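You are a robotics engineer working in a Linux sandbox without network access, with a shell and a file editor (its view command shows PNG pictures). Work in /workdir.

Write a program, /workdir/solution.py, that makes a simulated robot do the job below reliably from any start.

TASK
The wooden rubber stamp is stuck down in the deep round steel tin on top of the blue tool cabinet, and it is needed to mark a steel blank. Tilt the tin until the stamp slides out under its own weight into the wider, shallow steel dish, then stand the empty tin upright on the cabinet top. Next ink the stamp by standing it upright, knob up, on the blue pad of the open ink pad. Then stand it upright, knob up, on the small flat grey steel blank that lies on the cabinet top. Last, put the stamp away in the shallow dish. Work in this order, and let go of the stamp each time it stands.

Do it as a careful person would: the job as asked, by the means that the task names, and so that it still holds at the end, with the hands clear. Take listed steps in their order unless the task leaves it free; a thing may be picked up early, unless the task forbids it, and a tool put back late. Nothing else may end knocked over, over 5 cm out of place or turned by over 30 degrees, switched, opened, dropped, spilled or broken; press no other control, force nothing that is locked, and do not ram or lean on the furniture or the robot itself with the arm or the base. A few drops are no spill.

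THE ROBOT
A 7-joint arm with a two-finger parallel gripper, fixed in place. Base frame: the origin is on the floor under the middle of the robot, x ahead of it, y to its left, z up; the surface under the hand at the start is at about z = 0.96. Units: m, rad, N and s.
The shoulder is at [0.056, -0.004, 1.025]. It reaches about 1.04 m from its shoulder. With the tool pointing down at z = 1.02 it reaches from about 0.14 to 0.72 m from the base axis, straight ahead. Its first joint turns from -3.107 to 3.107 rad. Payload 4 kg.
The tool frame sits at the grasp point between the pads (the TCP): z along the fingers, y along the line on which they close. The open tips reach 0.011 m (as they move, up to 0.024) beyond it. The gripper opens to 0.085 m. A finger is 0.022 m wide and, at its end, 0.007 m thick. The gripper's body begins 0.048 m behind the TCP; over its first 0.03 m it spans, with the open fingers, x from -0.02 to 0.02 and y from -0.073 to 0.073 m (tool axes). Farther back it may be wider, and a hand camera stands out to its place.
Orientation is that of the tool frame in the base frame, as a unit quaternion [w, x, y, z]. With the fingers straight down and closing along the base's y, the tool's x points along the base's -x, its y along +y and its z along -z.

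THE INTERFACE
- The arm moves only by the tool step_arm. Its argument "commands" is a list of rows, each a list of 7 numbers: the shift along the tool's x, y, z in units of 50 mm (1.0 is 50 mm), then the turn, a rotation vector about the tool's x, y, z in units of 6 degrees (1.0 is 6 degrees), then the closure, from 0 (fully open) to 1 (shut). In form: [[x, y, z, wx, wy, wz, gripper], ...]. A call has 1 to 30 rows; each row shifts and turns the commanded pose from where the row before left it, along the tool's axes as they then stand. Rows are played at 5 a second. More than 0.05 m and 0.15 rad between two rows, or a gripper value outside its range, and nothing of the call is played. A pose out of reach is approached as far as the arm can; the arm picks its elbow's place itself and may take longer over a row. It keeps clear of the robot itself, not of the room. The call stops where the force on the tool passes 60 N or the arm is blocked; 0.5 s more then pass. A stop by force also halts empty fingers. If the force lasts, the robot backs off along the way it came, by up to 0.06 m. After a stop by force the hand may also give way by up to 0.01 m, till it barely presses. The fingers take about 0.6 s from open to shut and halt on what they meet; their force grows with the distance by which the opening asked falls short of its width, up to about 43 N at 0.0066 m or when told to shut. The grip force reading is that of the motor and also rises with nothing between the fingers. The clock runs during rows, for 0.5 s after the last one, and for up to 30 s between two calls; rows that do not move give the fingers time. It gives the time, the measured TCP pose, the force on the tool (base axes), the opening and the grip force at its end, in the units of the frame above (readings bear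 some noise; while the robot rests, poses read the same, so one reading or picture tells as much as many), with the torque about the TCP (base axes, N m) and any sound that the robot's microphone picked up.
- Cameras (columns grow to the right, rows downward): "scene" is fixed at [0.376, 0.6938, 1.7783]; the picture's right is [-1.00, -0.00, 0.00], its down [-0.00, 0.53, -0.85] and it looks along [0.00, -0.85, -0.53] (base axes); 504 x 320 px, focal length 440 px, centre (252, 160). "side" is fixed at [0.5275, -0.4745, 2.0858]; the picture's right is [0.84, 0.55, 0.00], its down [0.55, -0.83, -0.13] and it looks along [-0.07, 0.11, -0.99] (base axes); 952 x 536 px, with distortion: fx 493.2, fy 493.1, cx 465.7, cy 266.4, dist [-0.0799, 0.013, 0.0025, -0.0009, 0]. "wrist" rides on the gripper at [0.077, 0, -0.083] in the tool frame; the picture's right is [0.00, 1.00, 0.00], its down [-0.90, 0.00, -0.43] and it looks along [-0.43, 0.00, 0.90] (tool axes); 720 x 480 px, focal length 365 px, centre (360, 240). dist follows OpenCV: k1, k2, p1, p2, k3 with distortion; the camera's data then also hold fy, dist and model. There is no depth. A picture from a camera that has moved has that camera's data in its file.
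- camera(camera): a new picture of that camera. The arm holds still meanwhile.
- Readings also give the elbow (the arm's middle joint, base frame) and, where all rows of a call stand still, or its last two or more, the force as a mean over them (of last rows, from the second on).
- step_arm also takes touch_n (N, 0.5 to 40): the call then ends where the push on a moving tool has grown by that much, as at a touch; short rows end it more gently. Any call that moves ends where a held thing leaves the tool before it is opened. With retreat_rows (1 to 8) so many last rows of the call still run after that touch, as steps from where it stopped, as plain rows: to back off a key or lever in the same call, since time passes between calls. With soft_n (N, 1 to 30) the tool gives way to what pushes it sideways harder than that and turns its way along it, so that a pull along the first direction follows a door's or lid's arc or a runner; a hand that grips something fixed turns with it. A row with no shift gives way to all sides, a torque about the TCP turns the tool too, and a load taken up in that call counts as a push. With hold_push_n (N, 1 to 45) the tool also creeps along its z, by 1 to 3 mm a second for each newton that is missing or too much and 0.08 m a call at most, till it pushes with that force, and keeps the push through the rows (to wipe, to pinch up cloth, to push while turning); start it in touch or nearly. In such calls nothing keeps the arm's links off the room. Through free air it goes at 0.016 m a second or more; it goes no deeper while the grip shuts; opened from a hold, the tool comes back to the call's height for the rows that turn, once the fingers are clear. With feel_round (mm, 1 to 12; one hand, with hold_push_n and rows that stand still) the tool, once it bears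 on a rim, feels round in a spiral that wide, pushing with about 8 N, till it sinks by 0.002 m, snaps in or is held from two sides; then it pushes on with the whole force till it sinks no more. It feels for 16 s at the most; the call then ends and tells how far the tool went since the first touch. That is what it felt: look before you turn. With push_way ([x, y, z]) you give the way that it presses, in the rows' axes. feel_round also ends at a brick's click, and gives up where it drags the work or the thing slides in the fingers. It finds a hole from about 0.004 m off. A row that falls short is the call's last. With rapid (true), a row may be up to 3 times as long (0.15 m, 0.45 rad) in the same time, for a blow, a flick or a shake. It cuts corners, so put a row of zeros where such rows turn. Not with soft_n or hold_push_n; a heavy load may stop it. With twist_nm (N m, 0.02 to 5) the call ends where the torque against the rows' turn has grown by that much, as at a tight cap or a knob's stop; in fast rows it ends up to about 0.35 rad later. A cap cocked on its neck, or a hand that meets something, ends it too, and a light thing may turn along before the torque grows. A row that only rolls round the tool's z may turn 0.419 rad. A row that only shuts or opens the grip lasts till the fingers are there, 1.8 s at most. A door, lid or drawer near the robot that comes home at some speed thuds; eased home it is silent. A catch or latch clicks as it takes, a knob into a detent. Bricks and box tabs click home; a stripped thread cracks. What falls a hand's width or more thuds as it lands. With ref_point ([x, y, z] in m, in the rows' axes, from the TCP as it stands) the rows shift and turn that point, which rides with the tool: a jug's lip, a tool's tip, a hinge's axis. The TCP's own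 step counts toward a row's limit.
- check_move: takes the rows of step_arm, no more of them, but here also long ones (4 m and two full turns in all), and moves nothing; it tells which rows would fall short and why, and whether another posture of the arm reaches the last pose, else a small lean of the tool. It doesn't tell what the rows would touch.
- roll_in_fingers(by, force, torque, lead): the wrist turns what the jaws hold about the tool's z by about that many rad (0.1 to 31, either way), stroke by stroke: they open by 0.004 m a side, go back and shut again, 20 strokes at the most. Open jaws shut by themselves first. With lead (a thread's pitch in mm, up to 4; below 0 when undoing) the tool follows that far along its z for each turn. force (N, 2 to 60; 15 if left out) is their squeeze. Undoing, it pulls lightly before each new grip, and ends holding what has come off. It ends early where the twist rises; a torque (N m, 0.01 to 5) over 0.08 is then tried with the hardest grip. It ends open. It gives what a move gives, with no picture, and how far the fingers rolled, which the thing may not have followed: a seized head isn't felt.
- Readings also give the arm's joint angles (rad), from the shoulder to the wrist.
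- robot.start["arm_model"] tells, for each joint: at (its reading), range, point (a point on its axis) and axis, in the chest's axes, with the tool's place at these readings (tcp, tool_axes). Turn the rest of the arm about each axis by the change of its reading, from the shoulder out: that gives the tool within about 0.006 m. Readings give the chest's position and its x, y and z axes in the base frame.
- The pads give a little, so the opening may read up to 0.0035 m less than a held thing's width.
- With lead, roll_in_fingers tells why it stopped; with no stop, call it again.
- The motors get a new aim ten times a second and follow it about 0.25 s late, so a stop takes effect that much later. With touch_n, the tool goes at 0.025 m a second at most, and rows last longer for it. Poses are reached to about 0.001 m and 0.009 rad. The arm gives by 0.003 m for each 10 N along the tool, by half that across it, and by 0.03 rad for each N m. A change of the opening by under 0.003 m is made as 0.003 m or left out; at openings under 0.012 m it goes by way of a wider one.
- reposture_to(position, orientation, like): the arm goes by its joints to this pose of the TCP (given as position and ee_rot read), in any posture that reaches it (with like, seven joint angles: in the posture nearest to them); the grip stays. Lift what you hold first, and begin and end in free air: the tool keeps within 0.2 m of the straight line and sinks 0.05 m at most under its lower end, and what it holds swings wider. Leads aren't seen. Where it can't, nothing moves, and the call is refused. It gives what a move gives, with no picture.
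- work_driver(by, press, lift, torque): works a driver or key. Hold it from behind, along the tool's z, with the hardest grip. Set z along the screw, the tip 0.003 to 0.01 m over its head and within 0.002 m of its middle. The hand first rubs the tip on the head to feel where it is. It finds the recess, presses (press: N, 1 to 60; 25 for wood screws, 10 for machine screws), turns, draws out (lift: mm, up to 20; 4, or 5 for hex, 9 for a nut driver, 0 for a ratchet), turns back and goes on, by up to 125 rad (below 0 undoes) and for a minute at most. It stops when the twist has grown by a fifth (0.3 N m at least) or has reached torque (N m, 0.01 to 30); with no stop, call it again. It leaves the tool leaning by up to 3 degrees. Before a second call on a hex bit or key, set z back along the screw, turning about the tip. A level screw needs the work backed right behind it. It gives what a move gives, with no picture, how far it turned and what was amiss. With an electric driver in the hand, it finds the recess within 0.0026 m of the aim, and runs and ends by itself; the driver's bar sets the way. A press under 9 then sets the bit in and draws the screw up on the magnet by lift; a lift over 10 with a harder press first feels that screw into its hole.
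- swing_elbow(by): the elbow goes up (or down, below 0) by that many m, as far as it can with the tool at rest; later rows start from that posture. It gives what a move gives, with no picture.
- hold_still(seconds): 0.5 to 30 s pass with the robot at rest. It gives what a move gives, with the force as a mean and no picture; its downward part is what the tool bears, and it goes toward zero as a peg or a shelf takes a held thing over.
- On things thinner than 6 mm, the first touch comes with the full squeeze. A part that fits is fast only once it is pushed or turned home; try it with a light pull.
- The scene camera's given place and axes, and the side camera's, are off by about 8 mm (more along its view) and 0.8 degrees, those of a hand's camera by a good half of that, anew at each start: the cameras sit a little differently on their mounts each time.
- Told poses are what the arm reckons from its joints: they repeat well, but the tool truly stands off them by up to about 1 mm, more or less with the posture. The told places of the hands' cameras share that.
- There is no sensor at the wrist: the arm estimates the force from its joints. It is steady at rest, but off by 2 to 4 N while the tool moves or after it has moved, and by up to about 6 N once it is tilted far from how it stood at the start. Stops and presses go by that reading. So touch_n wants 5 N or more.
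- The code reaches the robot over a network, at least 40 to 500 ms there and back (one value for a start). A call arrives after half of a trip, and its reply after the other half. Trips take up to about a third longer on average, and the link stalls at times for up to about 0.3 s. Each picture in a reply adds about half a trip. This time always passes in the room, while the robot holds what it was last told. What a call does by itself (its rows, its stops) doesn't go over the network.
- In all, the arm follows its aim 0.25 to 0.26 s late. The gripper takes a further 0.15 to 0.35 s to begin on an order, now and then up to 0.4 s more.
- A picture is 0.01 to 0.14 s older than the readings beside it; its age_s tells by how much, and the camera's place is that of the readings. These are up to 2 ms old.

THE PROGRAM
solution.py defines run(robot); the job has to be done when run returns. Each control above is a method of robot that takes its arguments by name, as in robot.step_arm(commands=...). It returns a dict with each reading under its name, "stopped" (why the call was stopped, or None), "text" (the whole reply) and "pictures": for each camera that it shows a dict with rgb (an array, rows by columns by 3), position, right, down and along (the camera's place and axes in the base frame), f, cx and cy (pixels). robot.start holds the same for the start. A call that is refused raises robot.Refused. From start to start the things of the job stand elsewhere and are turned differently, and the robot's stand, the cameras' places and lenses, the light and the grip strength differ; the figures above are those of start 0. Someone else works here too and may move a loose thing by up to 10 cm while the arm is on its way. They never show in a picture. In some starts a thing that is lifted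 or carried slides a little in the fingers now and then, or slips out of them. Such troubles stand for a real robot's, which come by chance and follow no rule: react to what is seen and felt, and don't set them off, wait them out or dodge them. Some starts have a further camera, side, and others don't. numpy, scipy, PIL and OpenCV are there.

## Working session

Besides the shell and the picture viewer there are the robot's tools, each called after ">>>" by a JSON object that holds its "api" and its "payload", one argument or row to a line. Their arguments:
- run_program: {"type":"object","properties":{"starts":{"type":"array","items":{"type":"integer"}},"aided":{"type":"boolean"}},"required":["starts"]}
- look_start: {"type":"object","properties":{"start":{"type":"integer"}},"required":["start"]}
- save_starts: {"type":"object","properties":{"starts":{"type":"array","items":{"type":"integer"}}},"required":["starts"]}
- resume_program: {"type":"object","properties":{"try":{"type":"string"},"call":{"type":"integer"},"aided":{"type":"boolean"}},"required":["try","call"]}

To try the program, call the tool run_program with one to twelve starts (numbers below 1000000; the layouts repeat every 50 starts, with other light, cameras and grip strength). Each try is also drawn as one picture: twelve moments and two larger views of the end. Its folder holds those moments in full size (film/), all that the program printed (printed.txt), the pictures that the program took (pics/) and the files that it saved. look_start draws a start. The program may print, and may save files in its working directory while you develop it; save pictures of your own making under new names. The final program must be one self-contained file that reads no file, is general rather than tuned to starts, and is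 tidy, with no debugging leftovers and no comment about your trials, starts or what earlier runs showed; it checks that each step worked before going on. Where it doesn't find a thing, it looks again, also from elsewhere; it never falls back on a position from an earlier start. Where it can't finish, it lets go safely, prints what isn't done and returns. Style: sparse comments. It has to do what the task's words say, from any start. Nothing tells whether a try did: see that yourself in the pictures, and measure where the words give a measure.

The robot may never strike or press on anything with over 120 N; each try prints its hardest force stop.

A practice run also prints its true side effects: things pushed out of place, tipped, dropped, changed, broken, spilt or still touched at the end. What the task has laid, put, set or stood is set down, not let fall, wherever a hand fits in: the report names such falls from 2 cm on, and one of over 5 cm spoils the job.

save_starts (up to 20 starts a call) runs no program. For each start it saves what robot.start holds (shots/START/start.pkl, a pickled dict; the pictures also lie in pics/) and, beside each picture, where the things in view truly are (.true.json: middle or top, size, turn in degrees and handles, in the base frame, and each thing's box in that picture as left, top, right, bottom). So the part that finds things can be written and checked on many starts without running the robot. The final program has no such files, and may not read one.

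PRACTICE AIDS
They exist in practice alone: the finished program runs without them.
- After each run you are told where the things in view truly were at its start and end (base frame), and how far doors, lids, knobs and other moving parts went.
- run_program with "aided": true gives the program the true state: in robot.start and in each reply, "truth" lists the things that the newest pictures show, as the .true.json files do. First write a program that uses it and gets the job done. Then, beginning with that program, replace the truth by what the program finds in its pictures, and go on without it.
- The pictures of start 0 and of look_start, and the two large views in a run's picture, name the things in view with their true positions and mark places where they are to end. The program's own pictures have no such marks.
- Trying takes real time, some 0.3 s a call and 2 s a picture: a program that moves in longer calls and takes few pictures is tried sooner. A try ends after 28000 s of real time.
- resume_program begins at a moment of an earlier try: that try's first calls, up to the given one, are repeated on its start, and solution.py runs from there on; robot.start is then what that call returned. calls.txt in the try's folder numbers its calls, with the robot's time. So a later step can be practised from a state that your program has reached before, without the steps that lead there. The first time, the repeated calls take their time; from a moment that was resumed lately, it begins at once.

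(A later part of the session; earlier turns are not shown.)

```bash
cd /workdir; cat src/c_vision.py src/d_fit.py
```

```text
# ---------------------------------------------------------------- pictures

def camera_pose(picture):
    axes = np.c_[picture["right"], picture["down"], picture["along"]]
    return pose(picture["position"], Rotation.from_matrix(axes).as_matrix())


def blur(image, sigma):
    return cv2.GaussianBlur(image, (0, 0), sigma)


def sample(image, uv):
    return ndimage.map_coordinates(image, [uv[..., 1], uv[..., 0]], order=1, mode="constant")


def slopes(image, sigma):
    soft = blur(image, sigma)
    return cv2.Sobel(soft, cv2.CV_32F, 1, 0) / 8, cv2.Sobel(soft, cv2.CV_32F, 0, 1) / 8


def edge_field(rgb, sigma, floor):
    """Cosine and sine of twice the edges' direction, near 1 in size on a clear edge."""
    gx, gy = slopes(np.log(rgb + 15), 0.8)
    c, s = blur((gx * gx - gy * gy).mean(-1), sigma), blur((2 * gx * gy).mean(-1), sigma)
    size = np.hypot(c, s) + floor ** 2
    return c / size, s / size


def blueness(rgb):
    r, g, b = cv2.split(blur(rgb, 0.8))
    return np.clip(((b - np.maximum(r, g)) / (b + 20) - 0.15) / 0.15, 0, 1)


def climb(score, start, spread, rounds=12, count=120):
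    """Random search for the best parameters; score takes one candidate per row."""
    rng = np.random.default_rng(0)
    best, cov = np.array(start, float), np.diag(np.square(spread))
    centre = best
    for _ in range(rounds):
        tries = np.vstack([best, centre, rng.multivariate_normal(centre, cov, count)])
        values = score(tries)
        elite = tries[np.argsort(-values)[:count // 8]]
        cov = 0.35 * cov + 0.65 * (elite - centre).T @ (elite - centre) / len(elite)
        best, centre = elite[0], elite.mean(0)
    return best, values.max()


class View:
    def __init__(self, picture, T=None, hand=None, width=OPEN):
        self.rgb = np.asarray(picture["rgb"], np.float32)
        self.T = camera_pose(picture) if T is None else T
        self.focal = np.array([picture["f"], picture.get("fy", picture["f"])])
        self.centre = np.array([picture["cx"], picture["cy"]]) - 0.5
        self.dist = picture.get("dist")
        self.hand = hand
        self.free = np.zeros(self.rgb.shape[:2], np.float32)
        self.free[3:-3, 3:-3] = 1
        if hand is not None:
            self.mask_fingers(width)

    def mask_fingers(self, width):
        half, tip = width / 2, tip_reach(width)
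        for side in (-1, 1):
            for wide, near, far, back, front in ((0.012, -0.0005, 0.0085, 0.04, -0.001),
                                                 (0.011, 0.007, 0.015, 0.04, 0.005),
                                                 (0.02, -0.002, 0.032, 0.052, 0.036),
                                                 (0.02, -0.004, 0.05, 0.07, 0.046)):
                corners = np.stack(grid([-wide, wide], side * (half + np.array([near, far])),
                                        [tip - back, tip - front]), -1)
                self.hide(apply(self.hand, corners))

    def hide(self, points):
        cv2.fillConvexPoly(self.free, cv2.convexHull(self.project(points).round().astype(np.int32)), 0)

    def lens(self, local):
        xy = local[..., :2] / np.maximum(local[..., 2:], 0.01)
        if self.dist is not None:
            k1, k2, p1, p2, k3 = self.dist
            x, y = np.clip(np.moveaxis(xy, -1, 0), -1.5, 1.5)
            r = x * x + y * y
            g = 1 + r * (k1 + r * (k2 + r * k3))
            xy = np.stack([x * g + 2 * p1 * x * y + p2 * (r + 2 * x * x),
                           y * g + 2 * p2 * x * y + p1 * (r + 2 * y * y)], -1)
        return xy * self.focal + self.centre

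    def project(self, points):
        return self.lens((points - self.T[:3, 3]) @ self.T[:3, :3])

    def on_plane(self, uv, z):
        ray = self.T[:3, :3] @ np.r_[(uv - self.centre) / self.focal, 1]
        return self.T[:3, 3] + ray * (z - self.T[2, 3]) / ray[2]

    def from_above(self, x, y, z):
        """The level plane at z, and how much of it is in sight."""
        uv = self.project(np.stack(np.broadcast_arrays(x, y, z), -1)).astype(np.float32)
        rgb = cv2.remap(self.rgb, uv, None, cv2.INTER_LINEAR, borderMode=cv2.BORDER_REPLICATE)
        free = cv2.remap(self.free, uv, None, cv2.INTER_NEAREST)
        return rgb, cv2.erode(free, np.ones((3, 3)))


def calibrate(views, mount):
    """The wrist camera's pose in the tool frame, from the light sides of the open pads."""
    near, far, front, back = 0.0441, 0.0493, 0.0088, -0.026
    points, inward = [], []
    for side in (-1, 1):
        for z in np.linspace(back + 0.002, front - 0.005, 12):
            points += [(0.011, side * near, z), (0.011, side * far, z)]
            inward += [(0, side, 0), (0, -side, 0)]
        for y in np.linspace(near, far, 6)[1:-1]:
            points += [(0.011, side * y, back), (0.011, side * y, front)]
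            inward += [(0, 0, 1), (0, 0, -1)]
    points, inward = np.array(points), np.array(inward)
    red = np.mean([np.log(v.rgb[..., 0] + 15) for v in views], 0)

    def mounts(X):
        return shift(*X[:, :3].T) @ turn(2, X[:, 3]) @ mount

    def score(X, sigma):
        soft = blur(red, sigma)
        inner, outer = (sample(soft, views[0].lens(apply(inv(mounts(X)), points + k * 3e-4 * sigma * inward)))
                        for k in (1, -1))
        return ((inner - outer) / (np.abs(inner - outer) + 0.4)).mean(-1)

    steps = np.arange(-0.015, 0.015, 0.001)
    coarse = np.stack(grid(steps, steps, steps, [0.0]), -1)
    best = coarse[score(coarse, 2.0).argmax()]
    best, value = climb(lambda X: score(X, 1.0), best, [0.0006, 0.0006, 0.0006, 0.005], 20)
    log('calibrated', best * 1000, value)  #DBG
    return mounts(best[None])[0], value


def outline(shape, yaw, grow=0.0):
    """Points and outward normals of a circle (a radius) or a rectangle (two sides)."""
    if np.isscalar(shape):
        normals = ring(1.0, n=160)[:, :2]
        return normals * (shape + grow), normals
    a, b = np.array(shape) / 2 + grow
    u, v = np.linspace(-a, a, 62)[3:-3], np.linspace(-b, b, 42)[3:-3]
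    points = np.r_[np.c_[u, 0 * u + b], np.c_[0 * v + a, v]]
    normals = np.r_[np.c_[0 * u, 0 * u + 1], np.c_[0 * v + 1, 0 * v]]
    R = turn(2, yaw)[:2, :2]
    return np.r_[points, -points] @ R.T, np.r_[normals, -normals] @ R.T


def along_outline(image, points, weights, cell):
    """For every place, the weighted mean of the image at the points about it."""
    n = int(np.abs(points).max() / cell) + 2
    kernel = np.zeros((2 * n + 1, 2 * n + 1), np.float32)
    at = points / cell + n
    base = np.floor(at).astype(int)
    for corner in ((0, 0), (0, 1), (1, 0), (1, 1)):
        share = np.prod(1 - np.abs(base + corner - at), -1)
        np.add.at(kernel, (base[:, 1] + corner[1], base[:, 0] + corner[0]), share * weights / len(points))
    return cv2.filter2D(image, -1, kernel, borderType=cv2.BORDER_CONSTANT)


def best_place(x, y, score, yaws):
    """The pose on the grid with the highest score(yaw), and that score."""
    def peak(yaw):
        values = score(yaw)
        return values.max(), yaw, values.argmax()

    value, yaw, i = max(map(peak, yaws))
    if len(yaws) > 1:
        value, yaw, i = max(map(peak, yaw + (yaws[1] - yaws[0]) * np.linspace(-0.6, 0.6, 7)))
    return standing(x.flat[i], y.flat[i], yaw), float(value)


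def find_cabinet(views, slack):
    """The dark mat in its blue border; the frame's y points away from the robot."""
    cell = 0.006
    x, y = np.meshgrid(np.arange(-0.6, 1.3, cell), np.arange(-1.2, 1.2, cell))
    blue, dark, seen = np.zeros((3,) + x.shape, np.float32)
    for view in views:
        rgb, free = view.from_above(x, y, TOP + 0.008)
        blue += free * blur(cv2.dilate(blueness(rgb), np.ones((slack, slack))), 0.3 + slack / 2)
        dark += free * (1 - blueness(rgb)) * np.clip((130 - rgb.max(-1)) / 40, 0, 1)
        seen += free
    blue, dark = (blue + 0.03) / (seen + 0.1), (dark + 0.08) / (seen + 0.1)

    def score(yaw):
        inside = np.vstack([outline(CABINET, yaw, -g)[0] for g in (0.025, 0.045, 0.1)])
        return along_outline(blue, outline(CABINET, yaw, -0.004)[0], 1, cell) + along_outline(dark, inside, 1, cell)

    T, value = best_place(x, y, score, np.arange(0, 180, 3) * DEG)
    return (T if T[:3, 1] @ T[:3, 3] > 0 else T @ turn(2, np.pi)), value


SHAPES = {"tape": (TAPE_R, TAPE_H), "pad": (PAD, PAD_H), "dish": (DISH_R, DISH_H),
          "tin": (TIN_R - 0.001, TIN_H), "blank": (BLANK, BLANK_H)}


def find(view, name, cabinet, others, near=None, reach=0.0, least_seen=0.7):
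    """Where a thing stands on the cabinet, and how well it matches, from 0 to 1."""
    shape, height = SHAPES[name]
    cell = 0.001 if near is not None and reach < 0.05 else 0.0015
    corners = apply(cabinet, np.stack(grid([-0.34, 0.34], [-0.23, 0.23], [0]), -1))[:, :2]
    low, high = corners.min(0), corners.max(0)
    if near is not None:
        low, high = near[:2, 3] - reach - 0.085, near[:2, 3] + reach + 0.085
    x, y = np.meshgrid(np.arange(low[0], high[0], cell), np.arange(low[1], high[1], cell))
    rgb, free = view.from_above(x, y, TOP + height)
    places = np.stack([x, y, 0 * x], -1)
    inside = np.abs(apply(inv(cabinet), places)[..., :2]) - np.array(CABINET) / 2
    handicap = 2.0 * (inside.max(-1) > (-0.02 if name == "blank" else -0.03))
    if near is not None:
        handicap += 2.0 * (norm(places[..., :2] - near[:2, 3]) > reach)
    for other, T in others.items():
        if other != name and other in SHAPES and list(SHAPES).index(other) < list(SHAPES).index(name):
            handicap += 0.4 * (norm(places[..., :2] - T[:2, 3]) < 0.05)
            if (name, other) == ("blank", "pad"):
                local = np.abs(apply(inv(T), places))
                handicap += 0.25 * (np.hypot(local[..., 0], local[..., 1] - 0.072) < 0.022)
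    blue = blueness(rgb) * free
    c, s = (f * free for f in edge_field(rgb, 0.0012 / cell, 20 * cell))

    def share(image, yaw, grows):
        points = np.vstack([outline(shape, yaw, grow)[0] for grow in grows])
        return along_outline(image, points, 1, cell) / np.maximum(along_outline(free, points, 1, cell), least_seen)

    def score(yaw):
        points, normals = outline(shape, yaw)
        twice = 2 * bearing(normals)
        seen = np.maximum(along_outline(free, points, 1, cell), least_seen)
        edges = along_outline(c, points, np.cos(twice), cell) + along_outline(s, points, np.sin(twice), cell)
        if name == "tape":
            return 0.6 * share(blue, yaw, (-0.008,)) + 0.4 * edges / seen - share(blue, yaw, (-0.03,)) - handicap
        if name == "pad":
            inside, outside, edge = (share(blue, yaw, grows) for grows in ((-0.004, -0.018), (0.004, 0.008), (-0.001,)))
            return 0.9 * (inside - outside) + 0.15 * (edge - share(blue, yaw, (0.001,))) - handicap
        return edges / seen - along_outline(blue, outline(shape, yaw, -0.008)[0], 0.5, cell) - handicap

    T, value = best_place(x, y, score, [0.0] if np.isscalar(shape) else np.arange(0, 180, 5) * DEG)
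    log('  find', name, T[:2, 3], bearing(T[:3, 0]) / DEG, value)  #DBG
    return T, value



def in_sight(view, name, T):
    """The share of a thing's outline that the picture shows."""
    shape, height = SHAPES[name]
    points = outline(shape, 0.0)[0]
    return sample(view.free, view.project(apply(T, np.c_[points, np.full(len(points), height)]))).mean()


def white_balance(view, cabinet):
    x, y = np.meshgrid(np.arange(-0.28, 0.28, 0.004), np.arange(-0.18, 0.18, 0.004))
    rgb, free = view.from_above(*np.moveaxis(apply(cabinet, np.stack([x, y, 0 * x], -1)), -1, 0))
    mat = np.median(rgb[free > 0], 0) + 5
    log('mat', mat)  #DBG
    return mat.mean() / mat

# ---------------------------------------------------------------- the stamp and the held tin

def box(x, y, z):
    return np.stack(grid([-x, x], [-y, y], z), -1)


STAMP_PARTS = [
    np.vstack([box(0.029, 0.014, [0.0, 0.017]), box(0.031, 0.0145, [0.0045, 0.0155]),
               box(0.0295, 0.016, [0.0045, 0.0155])]),
    np.vstack([ring(0.0087, 0.017, 12), ring(0.007, 0.034, 12)]),
    np.vstack([ring(r, z, 16) for r, z in ((0.007, 0.034), (0.0147, 0.054), (0.0159, 0.06), (0.015, 0.066),
                                           (0.012, 0.071), (0.008, 0.074), (0.0005, 0.078))])]
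STAMP_LABELS = [box(0.026, 0, [0.0045, 0.0155]) + (0, y, 0) for y in (-0.016, 0.016)]
STAMP_POINTS = np.vstack(STAMP_PARTS)
STAMP_MIDDLE = 0.035
TIN_POINTS = np.vstack([ring(TIN_R, z, 36) for z in np.linspace(0, TIN_H, 9)])


def resting(x, y, yaw, z):
    """The ways in which the stamp rests on a level, with its middle over x, y."""
    sideways = turn(1, np.pi / 2)
    return [standing(x, y, yaw, z + height) @ R @ shift(0, 0, -STAMP_MIDDLE)
            for height, R in ((STAMP_MIDDLE, np.eye(4)), (0.016, sideways @ turn(2, np.pi / 2)),
                              (0.023, turn(1, 105 * DEG)))]


def warmth(view, balance):
    r, g, b = cv2.split(blur(view.rgb * balance, 0.8))
    return (r - b) / (r + g + b + 30)


def wood_spots(view, balance):
    """Middles of the wood-coloured patches, largest first."""
    wood = cv2.morphologyEx(((warmth(view, balance) > 0.11) * view.free).astype(np.uint8),
                            cv2.MORPH_OPEN, np.ones((3, 3)))
    _, _, stats, middles = cv2.connectedComponentsWithStats(cv2.dilate(wood, np.ones((7, 7))))
    return [middles[i] for i in np.argsort(-stats[:, 4]) if i and stats[i, 4] > 250]


def total(image, mask):
    return cv2.mean(image, mask)[0] * cv2.countNonZero(mask)


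class Silhouette:
    """Compares the stamp's outline with the wood-coloured part of a picture about a point."""

    def __init__(self, view, balance, point, span=0.085):
        self.view = view
        self.zoom = 1400 * norm(point - view.T[:3, 3]) / view.focal[0]
        size = int(2 * span * 1400)
        self.corner = view.project(point) - size / 2 / self.zoom
        warp = np.c_[np.eye(2), -self.corner] * self.zoom
        warm, self.free = (cv2.warpAffine(a, warp, (size, size)) for a in (warmth(view, balance), view.free))
        core = warm[(warm > 0.1) & (self.free > 0)]
        level = np.clip(0.5 * np.percentile(core, 70), 0.07, 0.13) if core.size > 100 else 0.1
        self.evidence = (np.clip((warm - level) / 0.035, -1, 1) * self.free).astype(np.float32)

    def masks(self, poses):
        """The stamp's silhouettes, with the value 2 on the side that may bear the label."""
        cuts = np.cumsum([len(p) for p in STAMP_PARTS + STAMP_LABELS])[:-1]
        uv = (self.view.project(apply(poses, np.vstack(STAMP_PARTS + STAMP_LABELS))) - self.corner) * self.zoom
        facing = (inv(poses) @ self.view.T[:, 3])[:, 1] > 0
        for points, side in zip((np.clip(uv, -2000, 2000) * 16).astype(np.int32), facing):
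            block, neck, knob, *labels = np.split(points, cuts)
            mask = np.zeros(self.evidence.shape, np.uint8)
            for part, value in ((block, 1), (labels[int(side)], 2), (neck, 1), (knob, 1)):
                cv2.fillConvexPoly(mask, cv2.convexHull(part), value, cv2.LINE_8, 4)
            yield mask

    def match(self, poses):
        return np.array([total(self.evidence, m) - min(total(self.evidence, m & 2), 0) for m in self.masks(poses)])

    def quality(self, T):
        wood = next(self.masks(T[None])) & 1
        return total(self.evidence, wood) / max(total(self.free, wood), 0.3 * wood.sum(), 1)


def rolled(T):
    return T @ turn(2, np.array([0, -25, 25, -55, 55, 90]) * DEG)


def fit_stamp(silhouettes, guesses, spread, stiffness, pivot=STAMP_MIDDLE, frame=np.eye(4)):
    """Refine the guesses by shifts and turns along the frame's axes; gives the best pose and its quality."""
    results = []
    for n, guess in enumerate(guesses):
        at = pose(along(guess, pivot), frame[:3, :3])

        def poses(X):
            return at @ pose(X[:, :3], Rotation.from_rotvec(X[:, 3:]).as_matrix()) @ inv(at) @ guess

        def score(X):
            return sum(s.match(poses(X)) for s in silhouettes) - stiffness * np.square(X / spread).sum(-1)

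        best, value = climb(score, np.zeros(6), spread, 14, 72)
        results.append((value + 3 * stiffness * (n == 0), poses(best[None])[0]))
    T = max(results, key=lambda r: r[0])[1]
    quality = min(s.quality(T) for s in silhouettes)
    log('  stamp fit', along(T, 0.039), along(T, KNOB), 'tilt', round(tilt(T) / DEG), 'yaw', round(bearing(T[:3, 0]) / DEG), 'xz', T[2, 0], 'q', quality, [int(r[0]) for r in results])  #DBG
    return T, quality


def spot_stamp(view, balance, point, level):
    """The stamp's pose from one picture, given a point near its middle and the level that it rests on."""
    silhouette = Silhouette(view, balance, point)
    offsets = np.arange(-0.016, 0.017, 0.008)
    dx, dy, yaw = grid(offsets, offsets, np.arange(0, 360, 15) * DEG)
    guesses = [poses[silhouette.match(poses).argmax()] for poses in resting(point[0] + dx, point[1] + dy, yaw, level)]
    spread = np.array([0.005, 0.005, 0.002, 0.06, 0.06, 0.15])
    T, quality = fit_stamp([silhouette], guesses, spread, 15.0)
    if quality > 0.3 and tilt(T) > 30 * DEG:
        T, quality = fit_stamp([silhouette], rolled(T), spread * [0.5, 0.5, 0.5, 2, 2, 1], 15.0)
    return T, quality


def fit_tin(view, guess, spread, frame):
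    """Refine the tin's pose by its rim, with shifts and turns about the frame; gives pose and quality."""
    rim = ring(TIN_R - 0.001, TIN_H, 90)

    def poses(X):
        return frame @ pose(X[:, :3], Rotation.from_rotvec(X[:, 3:]).as_matrix()) @ inv(frame) @ guess

    def scorer(sigma):
        c, s = edge_field(view.rgb, sigma, 0.04)

        def score(X):
            uv = view.project(apply(poses(X), rim))
            twice = 2 * bearing(np.roll(uv, 1, -2) - np.roll(uv, -1, -2))
            free = sample(view.free, uv)
            along = -sample(c, uv) * np.cos(twice) - sample(s, uv) * np.sin(twice)
            return (along * free).sum(-1) / np.maximum(free.sum(-1), 25) - 0.003 * np.square(X / spread).sum(-1)
        return score

    coarse, fine = scorer(4.0), scorer(1.3)
    starts = [np.zeros(6)] + [climb(coarse, np.zeros(6), k * spread, 10, 400)[0] for k in (0.5, 1.5)]
    best, value = max((climb(fine, x, 0.25 * spread, 12, 160) for x in starts), key=lambda r: r[1])
    log('  tin fit', best[:3] * 1000, best[3:] / DEG, value, 'centre', apply(poses(best[None])[0], [[0, 0, TIN_H / 2]])[0], tilt(poses(best[None])[0]) / DEG)  #DBG
    return poses(best[None])[0], value
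```

```bash
cd /workdir; cat src/e_room.py src/e_plan.py
```

```text
# ---------------------------------------------------------------- free room and ways through it

STAMP_BALLS = np.array([(x, y, 0.0085, 0.0085) for x in (-0.024, -0.008, 0.008, 0.024) for y in (-0.009, 0.009)]
                       + [(0, 0, 0.03, 0.009), (0, 0, KNOB, KNOB_R)])
TIN_BALLS = np.c_[TIN_POINTS, np.full(len(TIN_POINTS), 0.001)]
LEVELS = {"dish": DISH_FLOOR, "pad": PAD_H, "blank": BLANK_H}
MAST = np.array([-0.06, 0.17])


def placed(T, balls):
    centres = apply(T, balls[:, :3])
    return np.concatenate([centres, np.broadcast_to(balls[:, 3:], centres.shape[:-1] + (1,))], -1)


def to_block(*beyond):
    """Signed distance to a block, from how far a point lies beyond each pair of its faces."""
    beyond = np.stack(np.broadcast_arrays(*beyond), -1)
    return norm(np.maximum(beyond, 0)) + np.minimum(beyond.max(-1), 0)


def to_dish(r, h):
    rise = np.array([DISH_R - DISH_FLOOR_R, DISH_H - DISH_FLOOR])
    offset = np.stack([r - DISH_FLOOR_R, h - DISH_FLOOR], -1)
    wall = norm(offset - np.clip(offset @ rise / (rise @ rise), 0, 1)[..., None] * rise) - 0.0015
    under = (r < DISH_R) & (h < DISH_FLOOR + np.maximum(r - DISH_FLOOR_R, 0) * rise[1] / rise[0])
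    return np.minimum(np.where(under, -wall - 0.003, wall), to_block(r - DISH_FLOOR_R, h - DISH_FLOOR))


class Room:
    """The cabinet, which stands in a corner, and the things on it."""

    def __init__(self, kin, cabinet, things=()):
        self.kin = kin
        self.cabinet = cabinet
        self.things = dict(things)

    def without(self, name):
        return Room(self.kin, self.cabinet, {k: T for k, T in self.things.items() if k != name})

    def to_walls(self, points):
        local = apply(inv(self.cabinet), points)
        return np.minimum.reduce([CABINET[1] / 2 + 0.01 - local[..., 1], CABINET[0] / 2 + 0.04 - local[..., 0],
                                  norm(points[..., :2] - MAST) - 0.04])

    def gaps(self, balls, skip=()):
        points, h = balls[..., :3], balls[..., 2] - TOP
        edge = (np.abs(apply(inv(self.cabinet), points)[..., :2]) - np.array(CABINET) / 2).max(-1)
        gaps = [h, self.to_walls(points), to_block(np.abs(edge + 0.005) - 0.008, h - 0.012),
                to_block(norm(points[..., :2] - self.kin.shoulder[:2]) - 0.08, h - 0.3)]
        for name, T in self.things.items():
            if name in skip:
                continue
            local = apply(inv(T), points)
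            x, y, z, r = np.abs(local[..., 0]), np.abs(local[..., 1]), local[..., 2], norm(local[..., :2])
            if name == "dish":
                gaps.append(to_dish(r, z))
            elif name == "tin":
                gaps.append(to_block(r - TIN_R, np.abs(z - TIN_H / 2) - TIN_H / 2))
            elif name == "tape":
                gaps.append(to_block(r - TAPE_R, z - TAPE_H))
            elif name == "pad":
                gaps += [to_block(x - 0.055, y - 0.036, z - 0.016), to_block(x - 0.055, y - 0.108, z - 0.008)]
            elif name == "blank":
                gaps.append(to_block(x - BLANK[0] / 2, y - BLANK[1] / 2, z - BLANK_H))
            elif name == "stamp":
                gaps += [to_block(x - 0.031, y - 0.016, np.abs(z - 0.0085) - 0.0085),
                         to_block(r - KNOB_R, np.abs(z - 0.039) - 0.039)]
        return np.minimum.reduce(gaps) - balls[..., 3]

    def gap(self, poses, balls, skip=()):
        return self.gaps(placed(poses, balls), skip).min(-1)

    def lift_needed(self, poses, balls, room, skip=()):
        """How far each pose has to be raised to have that much room."""
        lift = np.zeros(poses.shape[:-2])
        for _ in range(25):
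            short = room - self.gap(shift(0, 0, lift) @ poses, balls, skip)
            if short.max() < 2e-4:
                break
            lift += np.where(short > 0, np.minimum(short + 0.001, 0.012), 0)
        return lift

    def trace(self, q, path):
        """The joints at the path's end, and how comfortably the arm gets there (below 0: not at all)."""
        joints = np.vstack([q, self.kin.follow(q, path)])
        _, elbow, wrist, _ = self.kin.chain(joints)
        links = np.stack([elbow, (elbow + wrist) / 2], 1)
        margin = self.kin.margin(joints)
        spare = [np.min(margin[1:] + np.maximum(0.05 - margin[0], 0) + 0.2 * 0.7 ** np.arange(1, len(margin))),
                 margin[-1], 0.7 - np.abs(np.diff(joints, axis=0)).max(),
                 5 * (self.to_walls(links).min() - 0.06), 5 * (links[..., 2].min() - TOP - 0.14)]
        return joints[-1], min(spare) - 0.03

    def route(self, q, start, goal, balls, onward=()):
        """A clear way for the tool to the goal from which the onward poses can be reached too.

        Gives the way, the joints after the onward poses and the comfort of it all."""
        length = norm(goal[:3, 3] - start[:3, 3]) / 0.03 + min(self.travel(q, goal), 4.0) / 0.25
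        t = np.linspace(0, 1, 4 + int(length))[:, None]
        line = start[:3, 3] + t * (goal[:3, 3] - start[:3, 3])
        ways = [pose(line, start[:3, :3] @ Rotation.from_rotvec(t * rotvec(inv(start) @ goal)).as_matrix())]
        ends = [self.kin.solve(goal, branch) for branch in (1, -1)]
        for end in sorted((e for e in ends if self.kin.margin(e) > 0), key=lambda e: norm(e - q)):
            swing = self.kin.chain(q + t * (end - q))[0]
            ways += [pose(line, swing[:, :3, :3]), swing]
        tight = self.gap(np.array([start, goal]), balls)
        steps = 0.01 * np.arange(len(t))
        room = np.minimum(0.02, np.minimum(tight[0] + steps, tight[1] + steps[::-1]))
        best = None, None, -1.0
        for way in ways:
            way[0], way[-1] = start, goal
            lift = self.lift_needed(way, balls, room)
            if len(balls) == len(hand_balls(OPEN)):
                lowest = placed(way, balls)[..., 2].min(-1)
                lift = np.maximum(lift, np.minimum(TOP + 0.11 - lowest, 2.5 * np.minimum(steps, steps[::-1])))
            lift[1:-1] = np.maximum(lift[1:-1], 0.7 * np.maximum(lift[:-2], lift[2:]))
            way = (shift(0, 0, lift) @ way)[1:]
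            if self.gap(subdivide(start, way, 0.015, 0.08), balls).min() < min(0.008, tight.min() - 0.003):
                continue
            end, comfort = self.trace(q, [*way, *onward])
            if comfort > best[2]:
                best = way, end, comfort
            if comfort > 0.25:
                break
        return best

    def travel(self, q, poses):
        """A rough measure of the joints' motion to each pose."""
        ends = np.stack([self.kin.solve(poses, branch) for branch in (1, -1)])
        return (norm(ends - q) + 10 * (self.kin.margin(ends) < 0.05)).min(0)

    def on_cabinet(self, point):
        return np.all(np.abs(inv(self.cabinet) @ [*point, 1])[:2] < np.array(CABINET) / 2 + 0.01)

    def level(self, x, y):
        """The height of what a thing at x, y would rest on."""
        for name, height in LEVELS.items():
            if name in self.things:
                local = np.abs(inv(self.things[name]) @ [x, y, TOP, 1])[:2]
                shape = SHAPES[name][0]
                if norm(local) < shape if np.isscalar(shape) else np.all(local < np.array(shape) / 2):
                    return TOP + height
        return TOP

    def free_places(self, near, radius):
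        """Places on the mat for a round thing, and costs that are low for roomy ones close to near."""
        x, y = grid(np.arange(-0.33, 0.33, 0.01), np.arange(-0.22, 0.22, 0.01))
        inner = (np.abs(x) < CABINET[0] / 2 - radius - 0.025) & (np.abs(y) < CABINET[1] / 2 - radius - 0.025)
        places = apply(self.cabinet, np.c_[x, y, 0 * x][inner])
        room = np.full(len(places), 0.08)
        for name, T in self.things.items():
            local = np.abs(apply(inv(T), places))
            half = {"pad": (0.055, 0.108), "blank": (0.05, 0.025)}.get(name)
            gap = (to_block(local[:, 0] - half[0], local[:, 1] - half[1]) if half else
                   norm(places[:, :2] - T[:2, 3]) - {"dish": DISH_R, "stamp": 0.07}.get(name, TAPE_R))
            room = np.minimum(room, gap - radius)
        return places, norm(places[:, :2] - near[:2]) + 1.5 * (0.08 - room) + np.where(room < 0.012, np.inf, 0)


# ---------------------------------------------------------------- plans

PINCH_OPENING, KNOB_OPENING = 0.03, 0.046
LOADS = {"tin": TIN_BALLS, "stamp": STAMP_BALLS}
YAWS = np.arange(0, 360, 15) * DEG
LOOKING_DOWN = hand_down(*grid(YAWS, [0.1, 0.43, 0.7]))
POUR_FROM, STEEPEST = 8, 124


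def choose(cost, attempt, limit=30):
    """The first comfortable plan among the cheapest candidates, else the least awkward one."""
    best, most, n = None, 0.0, 0
    for n, i in enumerate(np.argsort(cost)[:limit]):
        if cost[i] == np.inf:
            break
        plan, comfort = attempt(i)
        if comfort > most:
            best, most = plan, comfort
        if best is not None and most > 0.2 - 0.015 * n:
            break
    log('  choose', attempt.__qualname__.split('.')[0], int(np.isfinite(cost).sum()), 'tried', n + 1, 'comfort', float(most), 'cost', float(np.min(cost, initial=np.inf)))  #DBG
    return best


def strain(value, least, enough):
    """No cost from enough on, 1 at least, and ruled out below that."""
    return np.where(value < least, np.inf, np.square(np.maximum(enough - value, 0) / (enough - least)))


def raised(T, height):
    return shift(0, 0, height) @ T


def upright_at(goal, T):
    """T set upright by the least turn, at the goal's place."""
    axis = np.cross(T[:3, 2], UP)
    return pose(goal[:3, 3], Rotation.from_rotvec(axis / np.sinc(tilt(T) / np.pi)).as_matrix() @ T[:3, :3])


def with_load(width, name=None, held=None):
    balls = hand_balls(width)
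    return balls if name is None else np.vstack([balls, placed(held, LOADS[name])])


def hand_cost(room, poses, width, skip=()):
    """How tight and how awkward these poses are for the hand."""
    cost = strain(np.minimum(room.kin.ease(poses), room.kin.ease(raised(poses, 0.05))), 0.03, 0.4)
    able = np.isfinite(cost)
    gaps = room.gaps(placed(poses[able], hand_balls(width)), skip)
    cost[able] += strain(gaps[:, :PAD_BALLS].min(-1), 0.001, 0.006) + strain(gaps[:, PAD_BALLS:].min(-1), 0.004, 0.02)
    return cost


def plan_look(room, arm, balls, view, turned, point, radius, distance):
    """A way to a pose, turned in one of the given ways, that has the circle about the point in sight."""
    mount = inv(view.hand) @ view.T
    i, x, y, far = grid(np.arange(len(turned)), np.linspace(-0.5, 0.5, 5), np.linspace(-0.45, 0.15, 5), [1.0, 1.3])
    rays = np.c_[x, y, 1 + 0 * x] / np.sqrt(1 + x * x + y * y)[:, None]
    cameras = turned[i] @ mount
    sight = (cameras[:, :3, :3] @ rays[..., None])[..., 0]
    cameras[:, :3, 3] = point - distance * far[:, None] * sight
    poses = cameras @ inv(mount)
    circle = point + np.vstack([ring(radius, n=16), ring(radius / 2, n=8)])
    seen = sample(view.free, view.lens(apply(inv(cameras), circle))).mean(-1)
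    cost = (4 * (1 - seen) + 2 * (1 + sight[:, 2]) + (1 - rays[:, 2]) + 0.6 * (far - 1)
            + 0.1 * room.travel(arm.q, poses) + 0.5 * strain(room.kin.ease(poses), 0.03, 0.5))
    cost[np.argsort(cost)[400:]] = np.inf
    able = np.isfinite(cost)
    cost[able] += strain(room.gap(poses[able], balls), 0.012, 0.025)

    def attempt(i):
        way, _, comfort = room.route(arm.q, arm.T, poses[i], balls)
        return way, comfort
    return choose(cost, attempt)


def pinch(side, at):
    """The hand on the tin's wall, in the tin's frame."""
    return turn(2, at) @ shift(TIN_R - 0.003, 0, TIN_H) @ hand_down(side * np.pi / 2, 52 * DEG) @ shift(0, 0, -0.004)


def pour_poses(room, held, steepest):
    """Tool poses from upright to the steepest tilt, for every lip and every heading of the hand."""
    grip = inv(held)
    side = np.sign(np.cross(grip[:3, 3], grip[:3, 2])[2])
    lip, heading = grid(np.array([120, 135, 150]) * DEG, YAWS)
    grips = (turn(2, -bearing(grip[:3, 3]) - side * lip) @ grip)[:, None]
    tilts = np.r_[np.linspace(0, 80, POUR_FROM + 1), 88, 95, 101, 106, 111, np.linspace(116, steepest, 6)]
    back = np.r_[np.full(len(tilts) - 6, 0.01), np.linspace(0.01, 0.06, 6)]
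    yaw = heading[:, None] - bearing((turn(1, np.minimum(tilts, 100) * DEG) @ grips)[..., :3, 2])
    tipped = turn(2, yaw) @ turn(1, tilts * DEG)
    height = np.maximum(0.047 - (DISH_R - back) * np.tan((np.maximum(tilts, 78) - 90) * DEG), 0.026)
    lips = room.things["dish"][:3, 3] + np.stack(np.broadcast_arrays(
        -back * np.cos(yaw[:, -1:]), -back * np.sin(yaw[:, -1:]), height), -1)
    tins = pose(lips) @ tipped @ shift(-TIN_R, 0, -TIN_H)
    middle = tins[:, POUR_FROM:POUR_FROM + 1] @ shift(0, 0, TIN_H / 2)
    tins[:, :POUR_FROM] = pose(middle[..., :3, 3]) @ tipped[:, :POUR_FROM] @ shift(0, 0, -TIN_H / 2)
    poses = tins @ grips
    to_walls = room.to_walls(apply(tins, TIN_POINTS[::7])).min(-1)
    early = slice(0, POUR_FROM + 1)
    poses[:, early] = room.kin.drawn_in(poses[:, early], 1.5 * (0.025 - to_walls[:, early]))
    low = room.gap(poses[:, [-6, -3, -1]], hand_balls(0.0)).min(-1)
    cost = strain(room.kin.ease(poses).min(-1), 0.0, 0.45) + 2 * strain(low, -0.02, 0.016)
    return poses, cost + strain(to_walls[:, POUR_FROM + 1:].min(-1), 0.008, 0.03) + np.abs(lip - 135 * DEG)


def clear_pour(room, poses, held):
    """The pouring poses, raised just enough to touch nothing, and how well they still do."""
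    balls = np.vstack([hand_balls(0.0) + [0, 0, 0, 0.005], placed(held, TIN_BALLS)])
    lift = room.lift_needed(poses, balls, np.where(np.arange(len(poses)) < POUR_FROM, 0.014, 0.005))
    lift[:POUR_FROM] = np.maximum(lift, 0.9 * np.roll(lift, -1))[:POUR_FROM]
    return raised(poses, lift), 10 * min(0.04 - lift[-6:].max(), 0.14 - lift.max())


def plan_pour(room, q, start, held, steepest):
    """The way to the dish and the pouring poses."""
    poses, cost = pour_poses(room, held, steepest)

    def attempt(i):
        path, merit = clear_pour(room, poses[i], held)
        way, _, comfort = room.route(q, start, path[0], with_load(0.0, "tin", held), path[1:])
        return (way, path), min(comfort, merit)
    return choose(cost + 0.1 * room.travel(q, poses[:, 0]), attempt)


def plan_pinch(room, arm):
    """The way to above the tin and a grasp from which it can be poured."""
    tin, ahead = room.things["tin"], room.without("tin")
    grasps, pours, costs = [], [], []
    for side in (-1, 1):
        poses, cost = pour_poses(ahead, inv(pinch(side, 0.0)), STEEPEST)
        hands = tin @ pinch(side, YAWS)
        apart = np.abs(wrap(bearing(hands[:, None, :3, 2]) - bearing(poses[:, 0, :3, 2])))
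        pairs = (hand_cost(room, hands, PINCH_OPENING, ["tin"]) + 0.1 * room.travel(arm.q, hands))[:, None] + cost
        for j, i in enumerate((pairs + 0.3 * apart).argmin(0)):
            grasps.append(hands[i]), pours.append(poses[j]), costs.append(pairs[i, j] + 0.3 * apart[i, j])

    def attempt(i):
        grasp, held = grasps[i], inv(grasps[i]) @ tin
        lifted = raised(grasp, 0.03)
        way, q, comfort = room.route(arm.q, arm.T, raised(grasp, 0.07), hand_balls(OPEN), [grasp, lifted])
        if comfort > 0:
            path, merit = clear_pour(ahead, pours[i], held)
            onward = ahead.route(q, lifted, path[0], with_load(0.0, "tin", held), path[1:])[2]
            comfort = min(comfort, onward, merit)
        return (way, grasp), comfort
    return choose(np.array(costs), attempt, 50)


def plan_set_down(room, arm, name, held, width, goals, costs):
    """The way to above one of the goals, and the tool's pose there."""
    poses = goals @ inv(held)

    def attempt(i):
        way, _, comfort = room.route(arm.q, arm.T, raised(poses[i], 0.035), with_load(width, name, held), [poses[i]])
        return (way, poses[i]), comfort
    return choose(costs + hand_cost(room, poses, width) + 0.1 * room.travel(arm.q, poses), attempt)


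def standing_goals(room, name):
    """Upright poses of the stamp in the middle of a thing, and their costs."""
    if name == "dish":
        yaws, costs = YAWS, 0 * YAWS
    else:
        off, half = grid(np.array([-24, -12, 0, 12, 24] if name == "pad" else [-8, 0, 8]), [0, 180])
        yaws, costs = (off + half) * DEG, 0.8 * np.square(off / off.max())
    return room.things[name] @ shift(0, 0, LEVELS[name]) @ turn(2, yaws), costs


def tin_goals(room, near):
    """Upright poses of the tin on free parts of the mat, and their costs."""
    places, costs = room.free_places(near, TIN_R)
    i, yaw = grid(np.argsort(costs)[:120:4], YAWS)
    return pose(places[i]) @ turn(2, yaw), 8 * costs[i]


def lying_goals(room, stamp):
    """The stamp as it lies, but amid the dish with the knob towards the robot."""
    dish = room.things["dish"][:3, 3]
    yaws = bearing(room.kin.shoulder - dish) + np.arange(-90, 91, 30) * DEG
    kind = resting(dish[0], dish[1], yaws, TOP + DISH_FLOOR)[1 if abs(stamp[2, 0]) < 0.7 else 2]
    return np.concatenate([kind, kind @ turn(2, np.pi)]), np.tile(0.2 * np.abs(np.arange(-3, 4)), 2)


def plan_pick(room, arm, goals, costs, height=KNOB):
    """The way to above the stamp, and a grasp at that height of its handle that suits one of the goals."""
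    stamp, ahead = room.things["stamp"], room.without("stamp")
    roll, lean = grid(YAWS, np.arange(-105, 106, 7.5) * DEG)
    grasps = stamp @ shift(0, 0, height) @ hand_down(roll, lean) @ shift(0, 0, -0.012)
    if tilt(stamp) > 30 * DEG:
        grasps = raised(grasps, 0.004)
    cost = hand_cost(room, grasps, KNOB_OPENING) + 0.1 * room.travel(arm.q, grasps)
    cost += strain(-grasps[:, 2, 2], 0.3, 0.9) + 0.3 * np.square(np.sin(roll)) + 0.1 * np.abs(lean) + 0.4 * np.maximum(lean - 0.3, 0)
    able = np.flatnonzero(np.isfinite(cost))
    g, k = grid(able, np.arange(len(goals)))
    puts = goals[k] @ inv(stamp) @ grasps[g]
    total = cost[g] + costs[k] + 2 * strain(-puts[:, 2, 2], -0.05, 0.9) + strain(room.kin.ease(puts), 0.03, 0.4)
    total += 0.15 * norm(rotvec(inv(grasps[g]) @ puts)) if len(g) else 0
    total[np.argsort(total)[1500:]] = np.inf
    able = np.isfinite(total)
    total[able] += hand_cost(ahead, puts[able], KNOB_OPENING)

    def attempt(i):
        grasp, held = grasps[g[i]], inv(grasps[g[i]]) @ stamp
        lifted = raised(grasp, 0.04)
        way, q, comfort = room.route(arm.q, arm.T, raised(grasp, 0.05), hand_balls(arm.width), [grasp, lifted])
        if comfort > 0:
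            balls = with_load(0.03, "stamp", held)
            comfort = min(comfort, ahead.route(q, lifted, raised(puts[i], 0.035), balls, [puts[i]])[2])
        return (way, grasp), comfort
    return choose(total, attempt, 40)
```

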